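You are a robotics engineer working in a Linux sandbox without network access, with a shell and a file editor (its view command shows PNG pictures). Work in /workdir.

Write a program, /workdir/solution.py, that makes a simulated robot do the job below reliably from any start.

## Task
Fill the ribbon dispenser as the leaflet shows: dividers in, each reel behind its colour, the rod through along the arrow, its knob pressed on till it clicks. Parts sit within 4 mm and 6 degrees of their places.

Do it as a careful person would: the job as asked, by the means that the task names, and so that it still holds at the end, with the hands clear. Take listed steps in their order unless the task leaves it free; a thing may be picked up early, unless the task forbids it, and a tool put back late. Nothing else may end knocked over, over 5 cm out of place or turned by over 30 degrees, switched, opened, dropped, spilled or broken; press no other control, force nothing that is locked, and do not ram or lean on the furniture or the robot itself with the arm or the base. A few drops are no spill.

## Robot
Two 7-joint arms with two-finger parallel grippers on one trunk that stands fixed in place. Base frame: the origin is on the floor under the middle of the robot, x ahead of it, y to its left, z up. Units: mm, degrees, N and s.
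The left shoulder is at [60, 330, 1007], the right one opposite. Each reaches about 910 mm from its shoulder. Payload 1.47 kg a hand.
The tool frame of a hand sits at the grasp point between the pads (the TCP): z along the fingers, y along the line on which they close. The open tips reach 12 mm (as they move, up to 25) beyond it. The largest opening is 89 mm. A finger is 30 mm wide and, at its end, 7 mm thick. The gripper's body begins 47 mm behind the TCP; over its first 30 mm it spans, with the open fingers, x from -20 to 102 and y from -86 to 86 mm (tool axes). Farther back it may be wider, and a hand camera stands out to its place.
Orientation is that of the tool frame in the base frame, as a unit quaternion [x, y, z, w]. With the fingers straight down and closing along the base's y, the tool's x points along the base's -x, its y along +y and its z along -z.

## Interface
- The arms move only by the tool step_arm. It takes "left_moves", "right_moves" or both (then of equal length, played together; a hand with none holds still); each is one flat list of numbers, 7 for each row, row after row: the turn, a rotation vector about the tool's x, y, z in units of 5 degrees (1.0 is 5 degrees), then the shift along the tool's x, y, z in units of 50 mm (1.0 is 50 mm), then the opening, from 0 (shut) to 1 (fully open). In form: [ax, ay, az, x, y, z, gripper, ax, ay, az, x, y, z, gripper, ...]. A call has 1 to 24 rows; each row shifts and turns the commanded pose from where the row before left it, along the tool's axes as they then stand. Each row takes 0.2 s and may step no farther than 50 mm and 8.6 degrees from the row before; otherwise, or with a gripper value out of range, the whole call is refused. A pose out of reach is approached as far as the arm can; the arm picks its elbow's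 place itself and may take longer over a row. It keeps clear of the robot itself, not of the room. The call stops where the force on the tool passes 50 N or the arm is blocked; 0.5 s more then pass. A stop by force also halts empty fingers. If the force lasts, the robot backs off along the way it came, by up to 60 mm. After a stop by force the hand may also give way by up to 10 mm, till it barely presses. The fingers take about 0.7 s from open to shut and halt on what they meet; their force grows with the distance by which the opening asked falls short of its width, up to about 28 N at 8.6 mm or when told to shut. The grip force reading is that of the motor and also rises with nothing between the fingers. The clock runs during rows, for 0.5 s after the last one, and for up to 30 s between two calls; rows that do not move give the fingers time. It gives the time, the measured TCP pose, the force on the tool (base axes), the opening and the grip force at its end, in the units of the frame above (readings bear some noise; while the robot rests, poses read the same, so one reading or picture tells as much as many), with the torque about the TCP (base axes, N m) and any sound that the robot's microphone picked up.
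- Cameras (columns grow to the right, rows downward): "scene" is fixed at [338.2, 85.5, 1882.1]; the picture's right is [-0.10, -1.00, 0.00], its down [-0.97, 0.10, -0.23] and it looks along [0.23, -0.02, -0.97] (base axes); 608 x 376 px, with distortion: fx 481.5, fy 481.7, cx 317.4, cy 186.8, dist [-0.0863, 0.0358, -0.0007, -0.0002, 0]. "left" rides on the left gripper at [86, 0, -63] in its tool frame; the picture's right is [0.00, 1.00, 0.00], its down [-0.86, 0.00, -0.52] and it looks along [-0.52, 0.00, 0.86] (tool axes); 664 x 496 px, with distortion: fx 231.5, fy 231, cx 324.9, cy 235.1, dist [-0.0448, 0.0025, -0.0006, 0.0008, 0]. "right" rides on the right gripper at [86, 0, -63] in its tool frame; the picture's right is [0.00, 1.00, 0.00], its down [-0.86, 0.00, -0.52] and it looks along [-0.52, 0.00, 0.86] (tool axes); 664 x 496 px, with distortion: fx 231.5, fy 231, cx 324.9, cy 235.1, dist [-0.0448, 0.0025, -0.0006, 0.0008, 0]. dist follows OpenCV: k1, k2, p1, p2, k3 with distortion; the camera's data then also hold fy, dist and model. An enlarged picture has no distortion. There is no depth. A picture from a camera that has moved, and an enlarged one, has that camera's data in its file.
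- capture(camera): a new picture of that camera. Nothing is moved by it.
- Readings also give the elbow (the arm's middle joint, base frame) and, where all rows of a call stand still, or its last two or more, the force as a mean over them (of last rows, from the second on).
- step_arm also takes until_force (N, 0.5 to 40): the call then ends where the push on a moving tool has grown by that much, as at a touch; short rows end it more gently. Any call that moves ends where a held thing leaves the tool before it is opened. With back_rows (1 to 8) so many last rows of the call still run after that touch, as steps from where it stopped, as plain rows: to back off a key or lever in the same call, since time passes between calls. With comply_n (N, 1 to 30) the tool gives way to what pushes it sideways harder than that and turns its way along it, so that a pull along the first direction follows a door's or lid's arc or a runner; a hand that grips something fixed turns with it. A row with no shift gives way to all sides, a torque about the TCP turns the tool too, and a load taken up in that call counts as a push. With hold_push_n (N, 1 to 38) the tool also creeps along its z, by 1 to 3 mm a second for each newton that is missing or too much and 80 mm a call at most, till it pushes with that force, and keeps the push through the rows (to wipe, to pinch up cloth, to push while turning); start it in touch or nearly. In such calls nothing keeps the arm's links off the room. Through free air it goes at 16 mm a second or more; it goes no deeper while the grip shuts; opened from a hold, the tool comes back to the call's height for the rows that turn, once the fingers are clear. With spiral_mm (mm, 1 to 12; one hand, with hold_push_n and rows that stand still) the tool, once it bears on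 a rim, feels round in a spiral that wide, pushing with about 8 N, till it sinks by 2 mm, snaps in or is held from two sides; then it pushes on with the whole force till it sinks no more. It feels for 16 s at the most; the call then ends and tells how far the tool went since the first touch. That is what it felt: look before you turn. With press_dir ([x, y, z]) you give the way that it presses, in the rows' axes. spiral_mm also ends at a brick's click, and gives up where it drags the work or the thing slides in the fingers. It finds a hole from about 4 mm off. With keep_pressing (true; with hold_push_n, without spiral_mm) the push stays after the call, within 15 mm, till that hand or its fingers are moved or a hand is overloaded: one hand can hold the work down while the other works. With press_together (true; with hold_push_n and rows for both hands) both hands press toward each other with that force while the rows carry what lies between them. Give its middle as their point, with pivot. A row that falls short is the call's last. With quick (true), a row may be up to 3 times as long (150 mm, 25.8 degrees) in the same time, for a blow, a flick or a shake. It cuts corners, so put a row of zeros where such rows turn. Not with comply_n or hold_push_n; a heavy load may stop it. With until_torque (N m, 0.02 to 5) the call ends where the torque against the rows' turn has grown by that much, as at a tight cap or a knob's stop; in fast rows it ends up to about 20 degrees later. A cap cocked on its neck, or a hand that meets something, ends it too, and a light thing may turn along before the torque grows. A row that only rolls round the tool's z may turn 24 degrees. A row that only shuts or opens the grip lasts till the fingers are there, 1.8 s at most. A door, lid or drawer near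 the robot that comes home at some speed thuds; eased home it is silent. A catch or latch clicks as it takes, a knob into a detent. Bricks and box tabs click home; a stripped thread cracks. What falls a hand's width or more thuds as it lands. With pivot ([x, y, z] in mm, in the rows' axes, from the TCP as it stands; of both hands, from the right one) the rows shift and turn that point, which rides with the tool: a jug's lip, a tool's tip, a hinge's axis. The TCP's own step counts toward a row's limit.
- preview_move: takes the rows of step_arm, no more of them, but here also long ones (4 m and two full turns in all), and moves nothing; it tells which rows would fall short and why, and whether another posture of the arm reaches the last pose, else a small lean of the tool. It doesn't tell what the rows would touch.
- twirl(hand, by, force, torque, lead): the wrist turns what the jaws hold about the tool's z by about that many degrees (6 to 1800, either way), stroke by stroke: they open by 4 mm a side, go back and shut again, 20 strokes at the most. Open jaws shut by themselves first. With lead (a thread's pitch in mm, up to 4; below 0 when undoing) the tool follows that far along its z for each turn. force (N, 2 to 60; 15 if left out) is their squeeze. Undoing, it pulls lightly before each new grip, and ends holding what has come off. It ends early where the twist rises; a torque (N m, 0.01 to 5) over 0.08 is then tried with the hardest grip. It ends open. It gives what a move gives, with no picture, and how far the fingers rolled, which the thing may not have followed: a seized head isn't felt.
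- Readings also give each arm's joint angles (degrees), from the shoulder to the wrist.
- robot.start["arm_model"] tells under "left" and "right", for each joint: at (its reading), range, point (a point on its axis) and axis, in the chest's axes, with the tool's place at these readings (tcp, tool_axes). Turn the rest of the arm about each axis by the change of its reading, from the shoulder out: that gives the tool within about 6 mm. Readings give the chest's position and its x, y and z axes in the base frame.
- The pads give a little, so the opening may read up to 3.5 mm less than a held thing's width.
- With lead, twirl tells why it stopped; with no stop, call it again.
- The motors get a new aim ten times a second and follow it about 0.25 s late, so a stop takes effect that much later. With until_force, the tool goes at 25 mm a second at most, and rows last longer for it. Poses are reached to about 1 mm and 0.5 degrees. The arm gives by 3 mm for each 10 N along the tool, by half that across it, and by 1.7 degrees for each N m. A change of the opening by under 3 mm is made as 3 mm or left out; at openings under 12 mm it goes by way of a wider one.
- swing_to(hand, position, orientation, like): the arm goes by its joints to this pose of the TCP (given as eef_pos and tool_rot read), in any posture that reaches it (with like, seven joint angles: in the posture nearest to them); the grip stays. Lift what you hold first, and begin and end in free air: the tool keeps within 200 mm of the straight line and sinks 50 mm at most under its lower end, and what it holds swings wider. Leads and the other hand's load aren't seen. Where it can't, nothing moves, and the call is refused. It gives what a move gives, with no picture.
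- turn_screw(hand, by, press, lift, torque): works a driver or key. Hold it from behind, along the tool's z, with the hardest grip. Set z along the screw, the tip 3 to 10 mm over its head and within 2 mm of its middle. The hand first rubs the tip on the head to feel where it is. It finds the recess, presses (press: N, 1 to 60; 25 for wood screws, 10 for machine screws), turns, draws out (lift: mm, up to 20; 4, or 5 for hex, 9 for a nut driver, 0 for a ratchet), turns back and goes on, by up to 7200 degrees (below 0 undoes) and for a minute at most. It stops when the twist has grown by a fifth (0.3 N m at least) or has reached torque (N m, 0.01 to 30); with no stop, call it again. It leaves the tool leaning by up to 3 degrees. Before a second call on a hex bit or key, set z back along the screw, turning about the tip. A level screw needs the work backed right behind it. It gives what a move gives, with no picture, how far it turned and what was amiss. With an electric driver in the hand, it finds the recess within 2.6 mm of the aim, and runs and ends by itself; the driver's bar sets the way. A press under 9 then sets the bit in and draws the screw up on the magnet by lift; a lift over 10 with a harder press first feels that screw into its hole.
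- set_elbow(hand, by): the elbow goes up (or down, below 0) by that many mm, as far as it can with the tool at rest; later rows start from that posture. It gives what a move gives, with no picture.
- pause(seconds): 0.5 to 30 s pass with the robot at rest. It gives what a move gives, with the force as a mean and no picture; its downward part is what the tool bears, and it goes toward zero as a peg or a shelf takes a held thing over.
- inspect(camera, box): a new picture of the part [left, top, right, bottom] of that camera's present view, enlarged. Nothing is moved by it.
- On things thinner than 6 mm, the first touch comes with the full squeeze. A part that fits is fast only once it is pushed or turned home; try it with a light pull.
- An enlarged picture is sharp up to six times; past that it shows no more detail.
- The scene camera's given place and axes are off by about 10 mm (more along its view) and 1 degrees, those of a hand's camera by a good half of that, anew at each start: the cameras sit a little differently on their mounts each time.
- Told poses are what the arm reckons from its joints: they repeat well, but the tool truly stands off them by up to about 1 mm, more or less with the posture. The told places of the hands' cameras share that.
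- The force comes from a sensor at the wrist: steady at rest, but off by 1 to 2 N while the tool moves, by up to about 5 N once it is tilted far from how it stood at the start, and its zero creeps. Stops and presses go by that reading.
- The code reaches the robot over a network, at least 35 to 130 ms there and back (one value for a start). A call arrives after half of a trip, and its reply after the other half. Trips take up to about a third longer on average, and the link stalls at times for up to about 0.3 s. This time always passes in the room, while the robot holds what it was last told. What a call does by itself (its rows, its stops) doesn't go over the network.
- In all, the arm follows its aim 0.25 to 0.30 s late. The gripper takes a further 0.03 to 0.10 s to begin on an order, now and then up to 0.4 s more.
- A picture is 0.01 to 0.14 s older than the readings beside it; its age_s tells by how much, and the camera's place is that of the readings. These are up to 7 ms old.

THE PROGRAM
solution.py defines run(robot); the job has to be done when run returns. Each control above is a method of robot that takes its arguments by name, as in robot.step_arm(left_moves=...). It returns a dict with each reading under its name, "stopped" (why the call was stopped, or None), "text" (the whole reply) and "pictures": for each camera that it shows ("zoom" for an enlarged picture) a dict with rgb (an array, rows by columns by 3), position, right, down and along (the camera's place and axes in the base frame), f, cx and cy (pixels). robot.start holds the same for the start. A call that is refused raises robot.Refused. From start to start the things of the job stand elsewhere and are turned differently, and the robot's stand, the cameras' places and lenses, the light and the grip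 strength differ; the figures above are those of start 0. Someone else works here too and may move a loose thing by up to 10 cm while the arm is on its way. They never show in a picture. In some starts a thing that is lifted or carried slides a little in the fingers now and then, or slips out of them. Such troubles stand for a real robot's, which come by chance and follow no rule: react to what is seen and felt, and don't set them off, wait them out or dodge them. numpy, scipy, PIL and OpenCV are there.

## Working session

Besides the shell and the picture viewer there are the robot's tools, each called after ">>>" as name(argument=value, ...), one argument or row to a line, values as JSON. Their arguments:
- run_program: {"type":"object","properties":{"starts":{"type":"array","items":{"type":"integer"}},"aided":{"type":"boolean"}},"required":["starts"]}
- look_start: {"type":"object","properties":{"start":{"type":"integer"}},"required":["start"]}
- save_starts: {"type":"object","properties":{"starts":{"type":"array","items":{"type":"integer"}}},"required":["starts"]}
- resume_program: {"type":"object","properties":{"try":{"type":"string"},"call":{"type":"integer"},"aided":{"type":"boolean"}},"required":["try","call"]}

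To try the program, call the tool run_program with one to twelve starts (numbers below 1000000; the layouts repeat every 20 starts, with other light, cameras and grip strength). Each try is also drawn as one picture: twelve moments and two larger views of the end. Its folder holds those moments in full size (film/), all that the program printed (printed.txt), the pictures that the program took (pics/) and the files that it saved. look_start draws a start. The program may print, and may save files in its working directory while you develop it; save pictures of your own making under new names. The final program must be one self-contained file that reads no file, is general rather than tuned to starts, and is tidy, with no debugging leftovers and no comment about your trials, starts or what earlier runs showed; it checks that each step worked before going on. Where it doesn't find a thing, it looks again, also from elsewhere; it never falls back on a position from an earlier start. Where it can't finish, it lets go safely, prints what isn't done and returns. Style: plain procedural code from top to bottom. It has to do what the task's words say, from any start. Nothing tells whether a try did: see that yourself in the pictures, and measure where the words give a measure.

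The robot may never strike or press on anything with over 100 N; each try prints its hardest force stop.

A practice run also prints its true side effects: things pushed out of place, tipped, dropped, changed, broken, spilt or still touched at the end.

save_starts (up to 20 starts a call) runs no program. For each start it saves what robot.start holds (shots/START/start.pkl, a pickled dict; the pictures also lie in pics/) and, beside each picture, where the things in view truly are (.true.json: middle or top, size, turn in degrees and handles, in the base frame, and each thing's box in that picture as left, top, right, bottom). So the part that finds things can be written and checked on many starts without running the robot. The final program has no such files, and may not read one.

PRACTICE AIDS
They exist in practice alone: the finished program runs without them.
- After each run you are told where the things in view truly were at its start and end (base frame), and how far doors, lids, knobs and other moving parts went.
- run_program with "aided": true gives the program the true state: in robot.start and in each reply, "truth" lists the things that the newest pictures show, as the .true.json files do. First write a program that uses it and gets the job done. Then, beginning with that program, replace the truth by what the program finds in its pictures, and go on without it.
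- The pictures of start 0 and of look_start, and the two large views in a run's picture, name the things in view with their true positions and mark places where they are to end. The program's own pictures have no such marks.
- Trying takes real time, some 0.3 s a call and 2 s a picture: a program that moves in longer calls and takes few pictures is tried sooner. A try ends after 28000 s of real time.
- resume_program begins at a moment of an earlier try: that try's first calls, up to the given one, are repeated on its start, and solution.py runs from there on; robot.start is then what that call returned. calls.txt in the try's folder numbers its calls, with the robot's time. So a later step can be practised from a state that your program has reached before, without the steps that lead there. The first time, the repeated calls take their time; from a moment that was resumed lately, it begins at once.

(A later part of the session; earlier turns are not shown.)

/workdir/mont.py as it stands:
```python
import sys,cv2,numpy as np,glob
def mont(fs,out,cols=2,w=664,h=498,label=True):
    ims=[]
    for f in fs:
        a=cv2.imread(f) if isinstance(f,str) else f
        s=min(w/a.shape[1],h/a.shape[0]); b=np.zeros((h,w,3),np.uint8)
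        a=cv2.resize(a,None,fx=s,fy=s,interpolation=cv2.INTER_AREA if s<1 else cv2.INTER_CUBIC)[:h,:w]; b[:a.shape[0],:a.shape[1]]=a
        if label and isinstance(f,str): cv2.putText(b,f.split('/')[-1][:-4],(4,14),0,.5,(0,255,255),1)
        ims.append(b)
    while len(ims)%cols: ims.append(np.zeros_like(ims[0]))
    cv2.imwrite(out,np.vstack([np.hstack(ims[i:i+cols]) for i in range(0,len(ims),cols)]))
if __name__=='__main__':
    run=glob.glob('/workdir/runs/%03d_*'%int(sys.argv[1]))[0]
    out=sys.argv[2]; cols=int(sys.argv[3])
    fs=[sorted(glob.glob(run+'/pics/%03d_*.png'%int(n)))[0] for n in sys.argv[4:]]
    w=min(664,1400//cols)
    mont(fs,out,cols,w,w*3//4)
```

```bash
        steer("left", rod_line(-25), step=10)
        locate_frame("right")
    raise RuntimeError("the rod does not go through")


def watch_frame(before):
    view = look("right", FRAME, before, 40)
    tries = [before @ pose((x, 0, 0)) for x in range(0, 50, 8)]
    at, share = best_fit([(view, FRAME)], tries, (4, 4, 1, 0.15, 0.15, 3), "frame", assembly("frame"))
    return at if share > 0.5 else before


def behind_head(depth):
    """The tool pose at which the shut left fingers just touch the rod's head."""
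    return rod_line(depth) @ grasp((-18 - 15, 0, -9), 180, 0, 0)


def insert_rod(part):
    """Thread the rod, then push it home with shut fingers, so that it finds the last hole by itself."""
    if not STATE["threaded"]:
        start_rod(part)
        overview("left")
    travel("left", shifted(behind_head(135), (0, 0, 50)), 0)
    go("left", behind_head(135), step=10, until_force=4)
    move("left", behind_head(ROD_LENGTH + 0.5), step=8, until_force=6)
    move("left", shifted(aim("left"), (0, 10, 0)), shifted(aim("left"), (0, 10, 70)), step=15)


def press_knob(part):
    """The right hand presses the knob on till it snaps, against the left one behind the rod's head."""
    fetch(part)
    carry("right", STATE["frame"] @ part["seat"] @ pose((28, 0, 0)))
    travel("left", shifted(behind_head(ROD_LENGTH - 8), (0, 0, 50)), 0)
    go("left", behind_head(ROD_LENGTH - 8), behind_head(ROD_LENGTH), step=8)
    for _ in range(3):
        steer("right", STATE["frame"] @ part["seat"] @ pose((24, 0, 0)), step=8, until_force=3)
        locate_frame("right")
        regard("right")
        seat, STATE["heard"] = STATE["frame"] @ part["seat"], ""
        idle = reading("right", "ft_force")[1]
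        steer("right", seat @ pose((18, 0, 0)), step=5, rest=1)
        for gap in range(6, -30, -3):
            steer("right", seat @ pose((gap, 0, 0)), step=2, until_force=25)
            if "snap" in STATE["heard"] or abs(reading("right", "ft_force")[1] - idle) > 26:
                break
        if "snap" in STATE["heard"]:
            STATE["clicked"] = True
            move("left", behind_head(ROD_LENGTH - 25), step=4)
            STATE["frame"] = tool("right") @ STATE["held"]["right"][1] @ inv(part["seat"])
            STATE["frame"] = shifted(seat @ inv(part["seat"]), seat[:3, 0] * (inv(seat) @ tool("right") @ STATE["held"]["right"][1])[0, 3])
            return release("right", 16)
    raise RuntimeError("the knob does not click")
EOF
cat > src/z_run.py <<'EOF'


def begin(robot):
    STATE.clear()
    STATE.update(robot=robot, reading=dict(robot.start), heard="", table=740.0, front=380, middle=0, seated={}, held={},
                 failed=[], threaded=False, clicked=False, frame=pose((500, 0, 776), (0, 0, -90)),
                 mat=np.zeros(GRID.shape[:2], bool), floor=np.zeros(GRID.shape[:2], bool),
                 opening={hand: 1.0 for hand in HANDS}, mount={hand: MOUNT for hand in HANDS},
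                 white={hand: np.ones(3, np.float32) for hand in HANDS})
    STATE["aim"] = {hand: tool(hand) for hand in HANDS}


def persist(step, *arguments):
    """Do a step; after a trouble, let go and begin it anew."""
    for _ in range(6):
        try:
            return step(*arguments)
        except (RuntimeError, STATE["robot"].Refused) as trouble:
            print(f"Trouble: {trouble}.")
            let_go()
    raise RuntimeError("too many troubles")


def install(part):
    """Put a part in until a look shows it in its place."""
    steps = {"divider": insert_divider, "reel": insert_reel, "rod": insert_rod, "knob": press_knob}
    for _ in range(3):
        if is_seated(part):
            return
        steps[part["kind"]](part)
    raise RuntimeError(f"the {part['name']} does not sit in its place")


def run(robot):
    begin(robot)
    parts = []
    try:
        for hand in HANDS:
            park(OTHER[hand])
            calibrate(hand)
        colours = persist(prepare)
        left, right = STATE["middle"] + 260, STATE["middle"] - 270
        parts += [new_part(f"divider {n}", "divider", x, left) for n, x in enumerate(SLOTS[::-1], 1)]
        parts += [new_part(f"{colour} reel", "reel", x, right, colour=colour) for colour, x in zip(colours, BAYS)]
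        parts += [new_part("rod", "rod", -HALF, left), new_part("knob", "knob", HALF + 11, left)]
        for part in parts:
            persist(install, part)
        let_go()
        print("The dispenser is filled.")
    except (RuntimeError, robot.Refused) as trouble:
        undone = [part["name"] for part in parts if part["name"] not in STATE["seated"]] or ["everything"]
        print(f"Stopped: {trouble}. Not done: {', '.join(undone)}.")
EOF
python3 - <<'EOF'
s=open('/workdir/dev.py').read()
s=s.replace("""        if who in('detect',): return M,q
""","""        who=next(sys._getframe(k).f_code.co_name for k in range(1,6) if sys._getframe(k).f_code.co_name not in('<listcomp>','<genexpr>'))
        if who in('best_fit','recognise'): return M,q
        return report(who,sights,at,colour,others,M,q)
    def best_fit(sights,guesses,freedom,colour,others=()):
        M,q=o['best_fit'](sights,guesses,freedom,colour,others); return report(sys._getframe(1).f_code.co_name,sights,guesses[0],colour,others,M,q)
    def recognise(views,part,poses):
        M,q=o['recognise'](views,part,poses); return report('recognise',[(v,part['shape']) for v in views],poses[0],part['colour'],sol.assembly(part['name']),M,q)
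    def report(who,sights,at,colour,others,M,q):
""")
s=s.replace("""    sol.call,sol.move,sol.look,sol.fit=call,move,look,fit
""","""    sol.call,sol.move,sol.look,sol.fit,sol.best_fit,sol.recognise=call,move,look,fit,best_fit,recognise
    def loud(*a): print(*a); log('PRINT',*a)
    sol.print=loud
    def traced(n):
        def f(*a,**k):
            log('>>',n,*[x['name'] if isinstance(x,dict) and 'name' in x else x for x in a if isinstance(x,(str,dict))]); r=o[n](*a,**k)
            if n in('read_label','is_seated'): log('<<',n,r)
            if n=='survey': log('<<',[(k,round(STATE[k])) for k in('front','back','wall')])
            if n in('workplace','free_spot','find','face_hole'): log('<<',n,None if r is None else fmt(r))
            return r
        return f
    for n in('survey','find','read_label','workplace','move_frame','is_seated','install','set_up','take','free_spot','put_down','let_go','face_hole','start_rod','press_knob'): setattr(sol,n,traced(n))
""")
s=s.replace("sys._getframe(1).f_code.co_name,hand[0]","caller(),hand[0]")
s=s.replace("def hook():","""def caller():
    return next(sys._getframe(k).f_code.co_name for k in range(2,8) if sys._getframe(k).f_code.co_name not in('go','steer','f','jaws'))
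def hook():""")
s=s.replace("v['hsv']=cv2.cvtColor(cv2.GaussianBlur(v['rgb'],(0,0),.9)/255,cv2.COLOR_RGB2HSV); return v","v['hsv']=cv2.cvtColor(cv2.GaussianBlur(v['rgb'],(0,0),.9)/255,cv2.COLOR_RGB2HSV); v['size']=np.array(v['rgb'].shape[1::-1]); return v")
open('/workdir/dev.py','w').write(s)
open('/workdir/devrun.py','w').write('''import sys; sys.path.insert(0,'/workdir')
import dev; dev.hook()
def run(robot): dev.sol.run(robot)
''')
EOF
cp devrun.py solution.py; python3 -c "import dev; print('ok')"
```

```text
ok
```

```bash
cd /workdir; ls; wc -l src/*.py; cat solution.py; cat dev.py
```

```text
__pycache__
cal_fing.pkl
cal_frames.pkl
cal_mounts.pkl
dev.py
devrun.py
frame_x.npy
ft.py
ft2.py
g_fing.pkl
g_fing.py
g_frame.py
g_parts.py
geo.py
gfit.py
lg.sh
lib0.py
lib1.py
m1.py
mont.py
my
pics
runs
shots
solution.py
src
src_planA
start0
t1.py
t10.py
t11.py
t12.py
t2.py
t3.py
t4.py
t5.py
t6.py
t7.py
t8.py
t9.py
  113 src/a_base.py
   62 src/a_model.py
  147 src/b_fit.py
  214 src/c_robot.py
  190 src/d_find.py
  209 src/e_hand.py
  230 src/f_steps.py
   52 src/z_run.py
 1217 total
import sys; sys.path.insert(0,'/workdir')
import dev; dev.hook()
def run(robot): dev.sol.run(robot)
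"""development helpers: loads src/*.py into one namespace"""
import glob,pickle,sys,time,types,os,linecache
from mont import mont
def source(): return ''.join(open(f).read() for f in sorted(glob.glob('/workdir/src/*.py')))
sol=types.ModuleType('sol'); _s=source(); linecache.cache['sol']=(len(_s),None,_s.splitlines(True),'sol'); exec(compile(_s,'sol','exec'),sol.__dict__)
globals().update({k:v for k,v in sol.__dict__.items() if not k.startswith('__')})
np.set_printoptions(precision=2,suppress=True,linewidth=200)
def overlay(v,items,scale=1):
    a=np.clip(v['rgb'],0,255).astype(np.uint8)[...,::-1].copy()
    if scale!=1: a=cv2.resize(a,None,fx=scale,fy=scale,interpolation=cv2.INTER_CUBIC)
    for s,M,*o in items:
        P,u,n,out=sol.seen_edges(v,s,M,list(o[0] if o else [])+list(v.get('hidden by',[])))
        for p,m,k in zip(u,n,out):
            t=m[::-1]*[1,-1]*1.5; p=(p+.5)*scale-.5
            cv2.line(a,tuple(((p-t)*16).astype(int)),tuple(((p+t)*16).astype(int)),(255,0,255) if k else (255,255,0),1,cv2.LINE_AA,4)
    return a
def fmt(M): return '[%.1f %.1f %.1f|%.1f %.1f %.1f]'%(*M[:3,3],*Rotation.from_matrix(M[:3,:3]).as_euler('xyz',degrees=True))
def fmte(M): return '[%.2f %.2f %.2f|%.2f %.2f %.2f]'%(*M[:3,3],*turn_of(M))
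D={'n':0,'fit':0,'truth':[],'f':None,'views':{}}
def log(*a):
    if D['f'] is None: D['f']=open('log.txt','w',buffering=1)
    print(*a,file=D['f'])
def name_of(s): return next((k for k in('FRAME','DIVIDER','REEL','ROD','KNOB') if getattr(sol,k) is s),'shape')
def caller():
    return next(sys._getframe(k).f_code.co_name for k in range(2,8) if sys._getframe(k).f_code.co_name not in('go','steer','f','jaws'))
def hook():
    import warnings; warnings.simplefilter('ignore'); cv2.setNumThreads(1)
    o=dict(sol.__dict__); os.makedirs('ov',exist_ok=True)
    def call(name,**kw):
        r=o['call'](name,**kw); D['n']+=1
        if r.get('truth') is not None and r.get('pictures'): 
            D['truth']=r['truth']; K=D.setdefault('known',[])
            for t in r['truth']:
                same=[k for k in K if k[0]==t['name']]; c=np.array(t['centre']); row=[t['name'],c,t.get('yaw'),t.get('tilt')]
                k=min(same,key=lambda k:norm(k[1]-c)) if same else None
                if k is None or norm(k[1]-c)>4:
                    if k is not None and 'divider' not in t['name']: K[:]=[u for u in K if u is not k]
                    K.append(row); log('   TRUE',D['n'],t['name'],t['centre'],t.get('yaw'),t.get('tilt'),'new' if k is None else 'was %s'%k[1])
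        if r.get('stopped') or 'sound' in r.get('text','').lower() or 'heard' in r.get('text','').lower(): log('   ! call',D['n'],r.get('stopped'),[l for l in r['text'].splitlines() if 'sound' in l.lower() or 'heard' in l.lower()])
        return r
    def move(hand,*goals,**kw):
        ok=o['move'](hand,*goals,**kw); M=tool(hand); j=reading(hand,'joint angles')
        e=''
        if goals: e='err %s %s'%(M[:3,3]-goals[-1][:3,3],turn_of(M@inv(goals[-1])))
        log(' c%d %s %s:'%(D['n'],caller(),hand[0]),M[:3,3].round(1),'h%.0f'%wrap(heading_of(M)),e,'w',reading(hand,'gripper_width'),'F',reading(hand,'ft_force'),'j',np.round(j).astype(int),'' if ok else 'STOP')
        return ok
    def look(hand,*a,**kw):
        v=o['look'](hand,*a,**kw); v['n']=D['n']; v['truth']=D['truth']; v['hand']=hand
        pickle.dump({**v,'rgb':cv2.imencode('.png',np.clip(v['rgb'],0,255).round().astype(np.uint8))[1],'hsv':None,'tints':{},'tool':tool(hand),'w':reading(hand,'gripper_width')},open('ov/%03d.pkl'%D['n'],'wb'))
        return v
    def fit(sights,at,freedom,colour,spreads,others=()):
        M,q=o['fit'](sights,at,freedom,colour,spreads,others); who=sys._getframe(1).f_code.co_name
        who=next(sys._getframe(k).f_code.co_name for k in range(1,6) if sys._getframe(k).f_code.co_name not in('<listcomp>','<genexpr>'))
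        if who in('best_fit','recognise'): return M,q
        return report(who,sights,at,colour,others,M,q)
    def best_fit(sights,guesses,freedom,colour,others=()):
        M,q=o['best_fit'](sights,guesses,freedom,colour,others); return report(sys._getframe(1).f_code.co_name,sights,guesses[0],colour,others,M,q)
    def recognise(views,part,poses):
        M,q=o['recognise'](views,part,poses); return report('recognise',[(v,part['shape']) for v in views],poses[0],part['colour'],sol.assembly(part['name']),M,q)
    def report(who,sights,at,colour,others,M,q):
        D['fit']+=1; nm=name_of(sights[0][1])
        key={'FRAME':'frame','DIVIDER':'divider','REEL':colour+' satin','ROD':'ribbon rod','KNOB':'knob'}.get(nm,'?')
        c=apply(M,[(0,0,-8) if nm=='FRAME' else (0,0,-3) if nm=='DIVIDER' else (118.5,0,0) if nm=='ROD' else (0,0,0)])[0]
        T=sorted([t for t in sights[-1][0].get('truth') or [] if key in t['name']],key=lambda t:norm(t['centre']-c))
        log(' fit%d %s %s pics %s q%.2f'%(D['fit'],who,nm,[v['n'] for v,_ in sights],q),fmt(M),'moved',fmte(inv(at)@M),('vs truth %s yaw %s tilt %s'%((c-T[0]['centre']).round(1),T[0].get('yaw'),T[0].get('tilt'))) if T else '')
        for v,s in sights: cv2.imwrite('ov/f%03d_%03d.jpg'%(D['fit'],v['n']),overlay(v,[(s,M,others)]))
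        return M,q
    sol.call,sol.move,sol.look,sol.fit,sol.best_fit,sol.recognise=call,move,look,fit,best_fit,recognise
    def loud(*a): print(*a); log('PRINT',*a)
    sol.print=loud
    def traced(n):
        def f(*a,**k):
            log('>>',n,*[x['name'] if isinstance(x,dict) and 'name' in x else x for x in a if isinstance(x,(str,dict))]); r=o[n](*a,**k)
            if n in('read_label','is_seated'): log('<<',n,r)
            if n=='survey': log('<<',[(k,round(STATE[k])) for k in('front','back','wall')])
            if n in('workplace','free_spot','find','face_hole'): log('<<',n,None if r is None else fmt(r))
            return r
        return f
    for n in('survey','find','read_label','workplace','move_frame','is_seated','install','set_up','take','free_spot','put_down','let_go','face_hole','start_rod','press_knob'): setattr(sol,n,traced(n))
    globals().update(call=call,move=move,look=look,fit=fit)
def loadview(run,n):
    v=pickle.load(open('%s/ov/%03d.pkl'%(run,n),'rb')); v['rgb']=cv2.imdecode(v['rgb'],1).astype(np.float32)
    v['hsv']=cv2.cvtColor(cv2.GaussianBlur(v['rgb'],(0,0),.9)/255,cv2.COLOR_RGB2HSV); v['size']=np.array(v['rgb'].shape[1::-1]); return v
```

```bash
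cd /workdir; cat src/a_base.py src/a_model.py src/b_fit.py
```

```text
import cv2
import numpy as np
from scipy.optimize import linear_sum_assignment
from scipy.spatial import ConvexHull
from scipy.spatial.transform import Rotation


# ---------------------------------------------------------------- poses and shapes

def pose(at=(0, 0, 0), turn=(0, 0, 0)):
    """4 x 4 pose from a place (mm) and a rotation vector (degrees)."""
    m = np.eye(4)
    m[:3, :3] = cv2.Rodrigues(np.radians(np.array(turn, float)))[0]
    m[:3, 3] = at
    return m


def inv(m):
    return np.linalg.inv(m)


def apply(m, points):
    return np.asarray(points, float) @ m[:3, :3].T + m[:3, 3]


def turn_of(m):
    return Rotation.from_matrix(m[:3, :3]).as_rotvec(degrees=True)


def norm(v):
    return float(np.linalg.norm(v))


def unit(v):
    return np.asarray(v, float) / np.maximum(np.linalg.norm(v, axis=-1, keepdims=True), 1e-9)


def wrap(angle):
    return (angle + 180) % 360 - 180


def bearing(v):
    return float(np.degrees(np.arctan2(v[1], v[0])))


def lean_of(axis):
    """The angle between a direction and straight up."""
    return float(np.degrees(np.arccos(np.clip(axis[2], -1, 1))))


def solid(corners, gap):
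    """Convex body. Each edge sample is a row: point, direction and the normals of the two faces."""
    corners = np.array(corners, float)
    hull = ConvexHull(corners)
    edges = []
    for i, face in enumerate(hull.simplices):
        for k, j in enumerate(hull.neighbors[i]):
            n1, n2 = hull.equations[i, :3], hull.equations[j, :3]
            if j > i and n1 @ n2 < 0.99999:
                a, b = corners[np.delete(face, k)]
                count = max(1, int(norm(b - a) / gap))
                edges += [[*(a + (b - a) * (t + 0.5) / count), *unit(b - a), *n1, *n2] for t in range(count)]
    return {"corners": [corners], "planes": [np.unique(hull.equations.round(5), axis=0)], "edges": np.array(edges)}


def prism(x0, x1, outline, gap):
    return solid([(x, y, z) for x in (x0, x1) for y, z in outline], gap)


def block(x0, x1, y0, y1, z0, z1, gap=5):
    return prism(x0, x1, [(y0, z0), (y1, z0), (y1, z1), (y0, z1)], gap)


def lathe(profile, gap):
    """Round body about x from (x, radius) pairs."""
    angles = np.arange(32) * np.pi / 16
    return solid([(x, r * np.cos(a), r * np.sin(a)) for x, r in profile for a in angles], gap)


def rim(x, radius, facing):
    """The edge of a round hole about x."""
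    rows = [[x, radius * np.cos(a), radius * np.sin(a), 0, -np.sin(a), np.cos(a), facing, 0, 0,
             0, -np.cos(a), -np.sin(a)] for a in np.arange(16) * np.pi / 8]
    return {"corners": [], "planes": [], "edges": np.array(rows)}


def join(*parts):
    """One shape from several, less the edges where they meet."""
    edges = []
    for part in parts:
        free = np.ones(len(part["edges"]), bool)
        for planes in (p for other in parts if other is not part and part["planes"] for p in other["planes"]):
            free &= (part["edges"][:, :3] @ planes[:, :3].T + planes[:, 3]).max(1) > 0.02
        edges.append(part["edges"][free])
    return {"corners": [c for part in parts for c in part["corners"]],
            "planes": [p for part in parts for p in part["planes"]], "edges": np.vstack(edges)}


def lowest(shape, at):
    return float(apply(at, np.vstack(shape["corners"]))[:, 2].min())


def blocked(shape, points, eye):
    """Which points the shape hides from the eye, all in the shape's own axes."""
    hidden = np.zeros(len(points), bool)
    for planes in shape["planes"]:
        a = points @ planes[:, :3].T + planes[:, 3] + 0.05
        b = planes[:, :3] @ eye + planes[:, 3] + 0.05
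        t = a / np.where(a == b, 1e-9, a - b)
        enter = np.where((a > 0) & (b <= 0), t, 0).max(1)
        leave = np.where((a <= 0) & (b > 0), t, 1).min(1)
        hidden |= (enter < leave) & ~((a > 0) & (b > 0)).any(1)
    return hidden


def gripper(opening):
    """The fingers as the hand's camera sees them, and the front edge of the gripper's body."""
    z = tip_reach(opening)
    parts = []
    for side in (-1, 1):
        y = side * opening / 2
        pad = [(k * x, y + side * t, z - back) for t in (0.05, 2) for k in (-1, 1)
               for x, back in ((14.6, 1.8), (12.8, 0), (14.6, 35.5), (12.8, 37.3))]
        back = join(block(-16, 16, y + side * 2, y + side * 7, z - 39, z - 1.4, 1.5),
                    block(-7.8, 7.8, y + side * 7, y + side * 14, z - 39, z - 10.2, 1.5))
        back["edges"] = back["edges"][back["edges"][:, 2] > z - 27]
        parts += [solid(pad, 1.5), back]
    body = np.array([[24.45, y, -46.5, 0, 1, 0, 0, 0, -1, -1, 0, 0] for y in range(-22, 23, 2)])
    return join(*parts, {"corners": [], "planes": [], "edges": body})


def bulk(opening):
    """What a hand hides from view, with a little to spare."""
    z = tip_reach(opening)
    parts = [block(-38, 26, -55, 55, -260, -45, 999)]
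    for side in (-1, 1):
        y = side * opening / 2
        parts += [block(-16.8, 16.8, y - side * 0.3, y + side * 8, z - 42, z + 0.8, 999),
                  solid([(x, y + side * t, z - 9.5) for x in (-9, 9) for t in (2, 15)]
                        + [(x, side * t, -46) for x in (-19, 19) for t in (2 + opening / 5, 66 + opening / 4)], 999)]
    return {"planes": [planes for part in parts for planes in part["planes"]]}


def tip_reach(opening):
    """How far the finger tips stand beyond the TCP; the fingers swing on 55 mm links."""
    return float(np.sqrt(55 ** 2 - (opening / 2 - 9) ** 2) - 30.95)


# The parts. Each has its origin on the rod's line, x along that line and z up.
AXIS = 36
HALF = 120
SLOTS = (-76, -38, 0, 38, 76)
BAYS = (-95, -57, -19, 19, 57, 95)
ROD_LENGTH = 254.5
FRAME = join(
    block(-120, 120, -37, 37, -36, -26, 6),
    *[prism(k * 112, k * 120, [(-37, -26), (37, -26), (37, 6), (21, 20), (-21, 20), (-37, 6)], 4) for k in (-1, 1)],
    *[block(-112, 112, k * 32, k * 37, -26, -10.5, 6) for k in (-1, 1)],
    *[block(max(x - 16.5, -112), x + 16.5 + (x > 90) / 2, k * 27.5, k * 32, -26, -11, 4) for x in BAYS for k in (-1, 1)],
    *[rim(k * x, 4.5, k * facing) for x, facing in ((112, -1), (120, 1)) for k in (-1, 1)])
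DIVIDER = join(prism(-2, 2, [(-28.7, -26), (28.7, -26), (30.9, -23.8), (30.9, 6), (15, 20), (-15, 20), (-30.9, 6),
                             (-30.9, -23.8)], 1.3), rim(-2, 5.5, -1), rim(2, 5.5, 1))
REEL = join(lathe([(-10, 26), (-9, 26)], 2), lathe([(-9, 23.5), (9, 23.5)], 2), lathe([(9, 26), (10, 26)], 2),
            *[rim(k * 10, r, k) for k in (-1, 1) for r in (9, 14)])
ROD = join(lathe([(-18, 9), (-16, 11), (-1, 11), (0, 10)], 1.5),
           lathe([(0, 4), (ROD_LENGTH - 5.5, 4), (ROD_LENGTH, 1.8)], 3))
KNOB = join(lathe([(-9.5, 10), (-8.5, 11), (7.5, 11), (9.5, 9)], 1.2), rim(-9.5, 4.9, -1))

# Colours as hue, the doubt in it, and the least and the most saturation.
COLOURS = {"mat": (159, 16, 0.16, 0.5), "wood": (31, 6, 0.2, 0.68), "brown": (19, 6.5, 0.2, 0.6),
           "timber": (26, 14, 0.2, 0.68), "red": (-4, 11, 0.45, 1.2), "orange": (23, 9, 0.63, 1.2),
           "yellow": (46, 8, 0.55, 1.2), "green": (135, 13, 0.41, 1.2), "blue": (216, 18, 0.35, 1.2),
           "purple": (272, 22, 0.28, 1.2)}
RIBBONS = ("red", "orange", "yellow", "green", "blue", "purple")
ABOUT = pose(turn=(0, 0, 180))


# ---------------------------------------------------------------- fitting shapes to pictures

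COARSE = (5, 3, 2, 1.3, 0.8, 0.5, 0.3, 0.25)
FINE = (0.8, 0.5, 0.3, 0.25, 0.2)


def project(view, points):
    local = apply(inv(view["camera"]), points)
    return local[..., :2] / np.maximum(local[..., 2:], 1.0) * view["f"] + view["centre"]


def on_level(view, pixels, height):
    """Where the rays through these pixels meet a level plane."""
    flat = (np.asarray(pixels, float) - view["centre"]) / view["f"]
    rays = np.concatenate([flat, np.ones_like(flat[..., :1])], -1) @ view["camera"][:3, :3].T
    eye = view["camera"][:3, 3]
    return eye + rays * (height - eye[2]) / np.minimum(rays[..., 2:], -0.05)


def sample(image, pixels):
    pixels = pixels.astype(np.float32)
    return cv2.remap(image, pixels[..., 0], pixels[..., 1], cv2.INTER_LINEAR, borderMode=cv2.BORDER_REPLICATE)


def tint(view, colour):
    """How surely each pixel has that colour, from 0 to 1."""
    if colour not in view["tints"]:
        hue, saturation, value = cv2.split(view["hsv"])
        if colour == "black":
            sure = (0.36 - value) / 0.12
        elif colour == "frame":
            sure = np.maximum(tint(view, "wood"), 0.7 * (1 - tint(view, "mat")) * (1 - tint(view, "black")))
        else:
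            middle, doubt, least, most = COLOURS[colour]
            sure = np.minimum((doubt - abs(wrap(hue - middle))) / 3,
                              np.minimum(saturation - least, most - saturation) / 0.06) + 0.5
        view["tints"][colour] = np.clip(sure, 0, 1).astype(np.float32)
    return view["tints"][colour]


def seen_edges(view, shape, at, others):
    """The shape's edge points in view, their pixels, outward normals there, and which lie on its outline."""
    eye = apply(inv(at), view["camera"][:3, 3])
    edges = shape["edges"]
    sight = unit(eye - edges[:, :3])
    front1, front2 = (edges[:, 6:9] * sight).sum(1), (edges[:, 9:] * sight).sum(1)
    sharp = (edges[:, 6:9] * edges[:, 9:]).sum(1) < 0.9
    pixels = project(view, apply(at, edges[:, :3]))
    height, width = view["rgb"].shape[:2]
    keep = ((front1 * front2 <= 0) | (sharp & (front1 > 0))) & (abs((edges[:, 3:6] * sight).sum(1)) < 0.97)
    keep &= (pixels > 4).all(1) & (pixels < (width - 5, height - 5)).all(1)
    keep[keep] = ~blocked(shape, edges[keep, :3], eye)
    for other, where in others:
        into = inv(where) @ at
        keep[keep] = ~blocked(other, apply(into, edges[keep, :3]), apply(into, eye))
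    edges, sight, pixels = edges[keep], sight[keep], pixels[keep]
    out = unit(np.cross(edges[:, 3:6], sight))
    out *= np.where((out * (edges[:, 6:9] + edges[:, 9:])).sum(1) < 0, -1, 1)[:, None]
    outline = ~blocked(shape, eye + 3 * (edges[:, :3] + 0.4 * out - eye), eye)
    normals = unit(project(view, apply(at, edges[:, :3] + 0.1 * edges[:, 3:6])) - pixels)[:, ::-1] * (1, -1)
    away = project(view, apply(at, edges[:, :3] + 0.1 * out)) - pixels
    return edges[:, :3], pixels, normals * np.where((normals * away).sum(1) < 0, -1, 1)[:, None], outline


def match_edges(view, shape, at, colour, spread, others):
    """For each edge point, how many pixels off the picture shows that edge, and how clearly."""
    points, pixels, normals, outline = seen_edges(view, shape, at, others)
    keep = outline | (spread < 1.1)
    if keep.sum() < 4:
        return None
    points, pixels, normals, outline = points[keep], pixels[keep], normals[keep], outline[keep]
    zoom = view["f"] / np.median(np.linalg.norm(apply(at, points) - view["camera"][:3, 3], axis=1))
    width = max(spread * zoom, 1.0)
    steps = np.arange(-int(2.5 * width) - 5, int(2.5 * width) + 6)
    line = pixels[:, None] + normals[:, None] * steps[:, None]
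    along = (normals[:, ::-1] * (1, -1))[:, None]
    rgb = sum(sample(view["rgb"], line + k * along) for k in (-1.5, 0, 1.5)) / 3
    slope = np.linalg.norm(rgb[:, 4:-2] - rgb[:, 2:-4], axis=2)
    clear = slope / (slope + 0.06 * (rgb[:, 3:-3].mean(2) + 30))
    own = sample(tint(view, colour), line)
    clear *= np.where(outline[:, None], 0.15 + np.clip(own[:, :-6] - own[:, 6:], 0, 0.85), 0.6)
    clear[:, 1:-1] *= (slope[:, 1:-1] >= slope[:, 2:]) & (slope[:, 1:-1] > slope[:, :-2])
    best = 1 + (clear * np.exp(-0.5 * (steps[3:-3] / width) ** 2))[:, 1:-1].argmax(1)
    rows = np.arange(len(points))
    a, b, c = (slope[rows, best + k] for k in (-1, 0, 1))
    offset = steps[3:-3][best] + np.clip(0.5 * (a - c) / np.minimum(a - 2 * b + c, -1e-6), -0.5, 0.5)
    return {"points": points, "pixels": pixels, "normals": normals, "outline": outline, "offset": offset,
            "clear": clear[rows, best], "width": np.full(len(rows), width), "zoom": np.full(len(rows), zoom)}


def fit(sights, at, freedom, colour, spreads, others=()):
    """Refine a pose from (view, shape) pairs. Freedom is the doubt in its own x, y, z, then in the turns about them.
    Gives the pose and the share of its outline that the pictures bear out."""
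    freedom = np.maximum(np.array(freedom, float), 1e-4)
    x = np.zeros(6)
    for spread in spreads:
        now = at @ pose(x[:3], x[3:])
        nudged = [at @ pose(y[:3], y[3:]) for y in x + 0.01 * np.eye(6)]
        found = []
        for view, shape in sights:
            m = match_edges(view, shape, now, colour, spread, [*others, *view["hidden by"]])
            if m:
                m["rate"] = np.stack([((project(view, apply(n, m["points"])) - m["pixels"]) * m["normals"]).sum(1)
                                      for n in nudged], 1) / 0.01
                found.append(m)
        if not found:
            return now, 0.0
        m = {key: np.concatenate([f[key] for f in found]) for key in found[0]}
        step = np.zeros(6)
        for cut in (2.5, 1.5, 1.0, 0.8, 0.8, 0.8):
            miss = m["offset"] - m["rate"] @ step
            weight = m["clear"] ** 2 / (1 + (miss / (cut * m["width"])) ** 2) ** 2 / m["width"] ** 2
            normal = m["rate"].T @ (m["rate"] * weight[:, None]) + np.diag(freedom ** -2)
            step = np.linalg.solve(normal, m["rate"].T @ (weight * m["offset"]) - x / freedom ** 2)
        x += step
    good = (m["clear"] > 0.25) & (abs(miss) < np.maximum(0.6 * m["zoom"], 1.2))
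    return at @ pose(x[:3], x[3:]), float(good[m["outline"]].sum() / max(m["outline"].sum(), 8))


def best_fit(sights, guesses, freedom, colour, others=()):
    """The best fit from several guesses; a later guess has to be clearly better."""
    fits = [fit(sights, guess, freedom, colour, COARSE, others) for guess in guesses]
    return next(f for f in fits if f[1] >= max(share for _, share in fits) - 0.04)


def silhouette(view, shape, at, corner, size):
    mask = np.zeros(size[::-1], np.uint8)
    for corners in shape["corners"]:
        outline = cv2.convexHull(np.int32(16 * (project(view, apply(at, corners)) - corner)))
        cv2.fillConvexPoly(mask, outline, 1, shift=4)
    return mask


def likeness(view, image, shape, at, reach):
    """Slide the shape level, by up to reach pixels, to where its silhouette best covers the image's bright part."""
    pixels = project(view, apply(at, np.vstack(shape["corners"])))
    corner = pixels.min(0).astype(int) - 4
    size = np.minimum(pixels.max(0).astype(int) + 6 - corner, 500)
    inner = silhouette(view, shape, at, corner, size)
    ring = cv2.dilate(inner, np.ones((7, 7), np.uint8)) - inner
    window = cv2.warpAffine(image, np.float32(np.c_[np.eye(2), reach - corner]), tuple(size + 2 * reach))
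    pattern = np.float32(inner / max(inner.sum(), 1) - ring / max(ring.sum(), 1))
    _, score, _, place = cv2.minMaxLoc(cv2.matchTemplate(window, pattern, cv2.TM_CCORR))
    origin = project(view, at[:3, 3]) + place - reach
    return score, pose(on_level(view, origin, at[2, 3]) - at[:3, 3]) @ at
```

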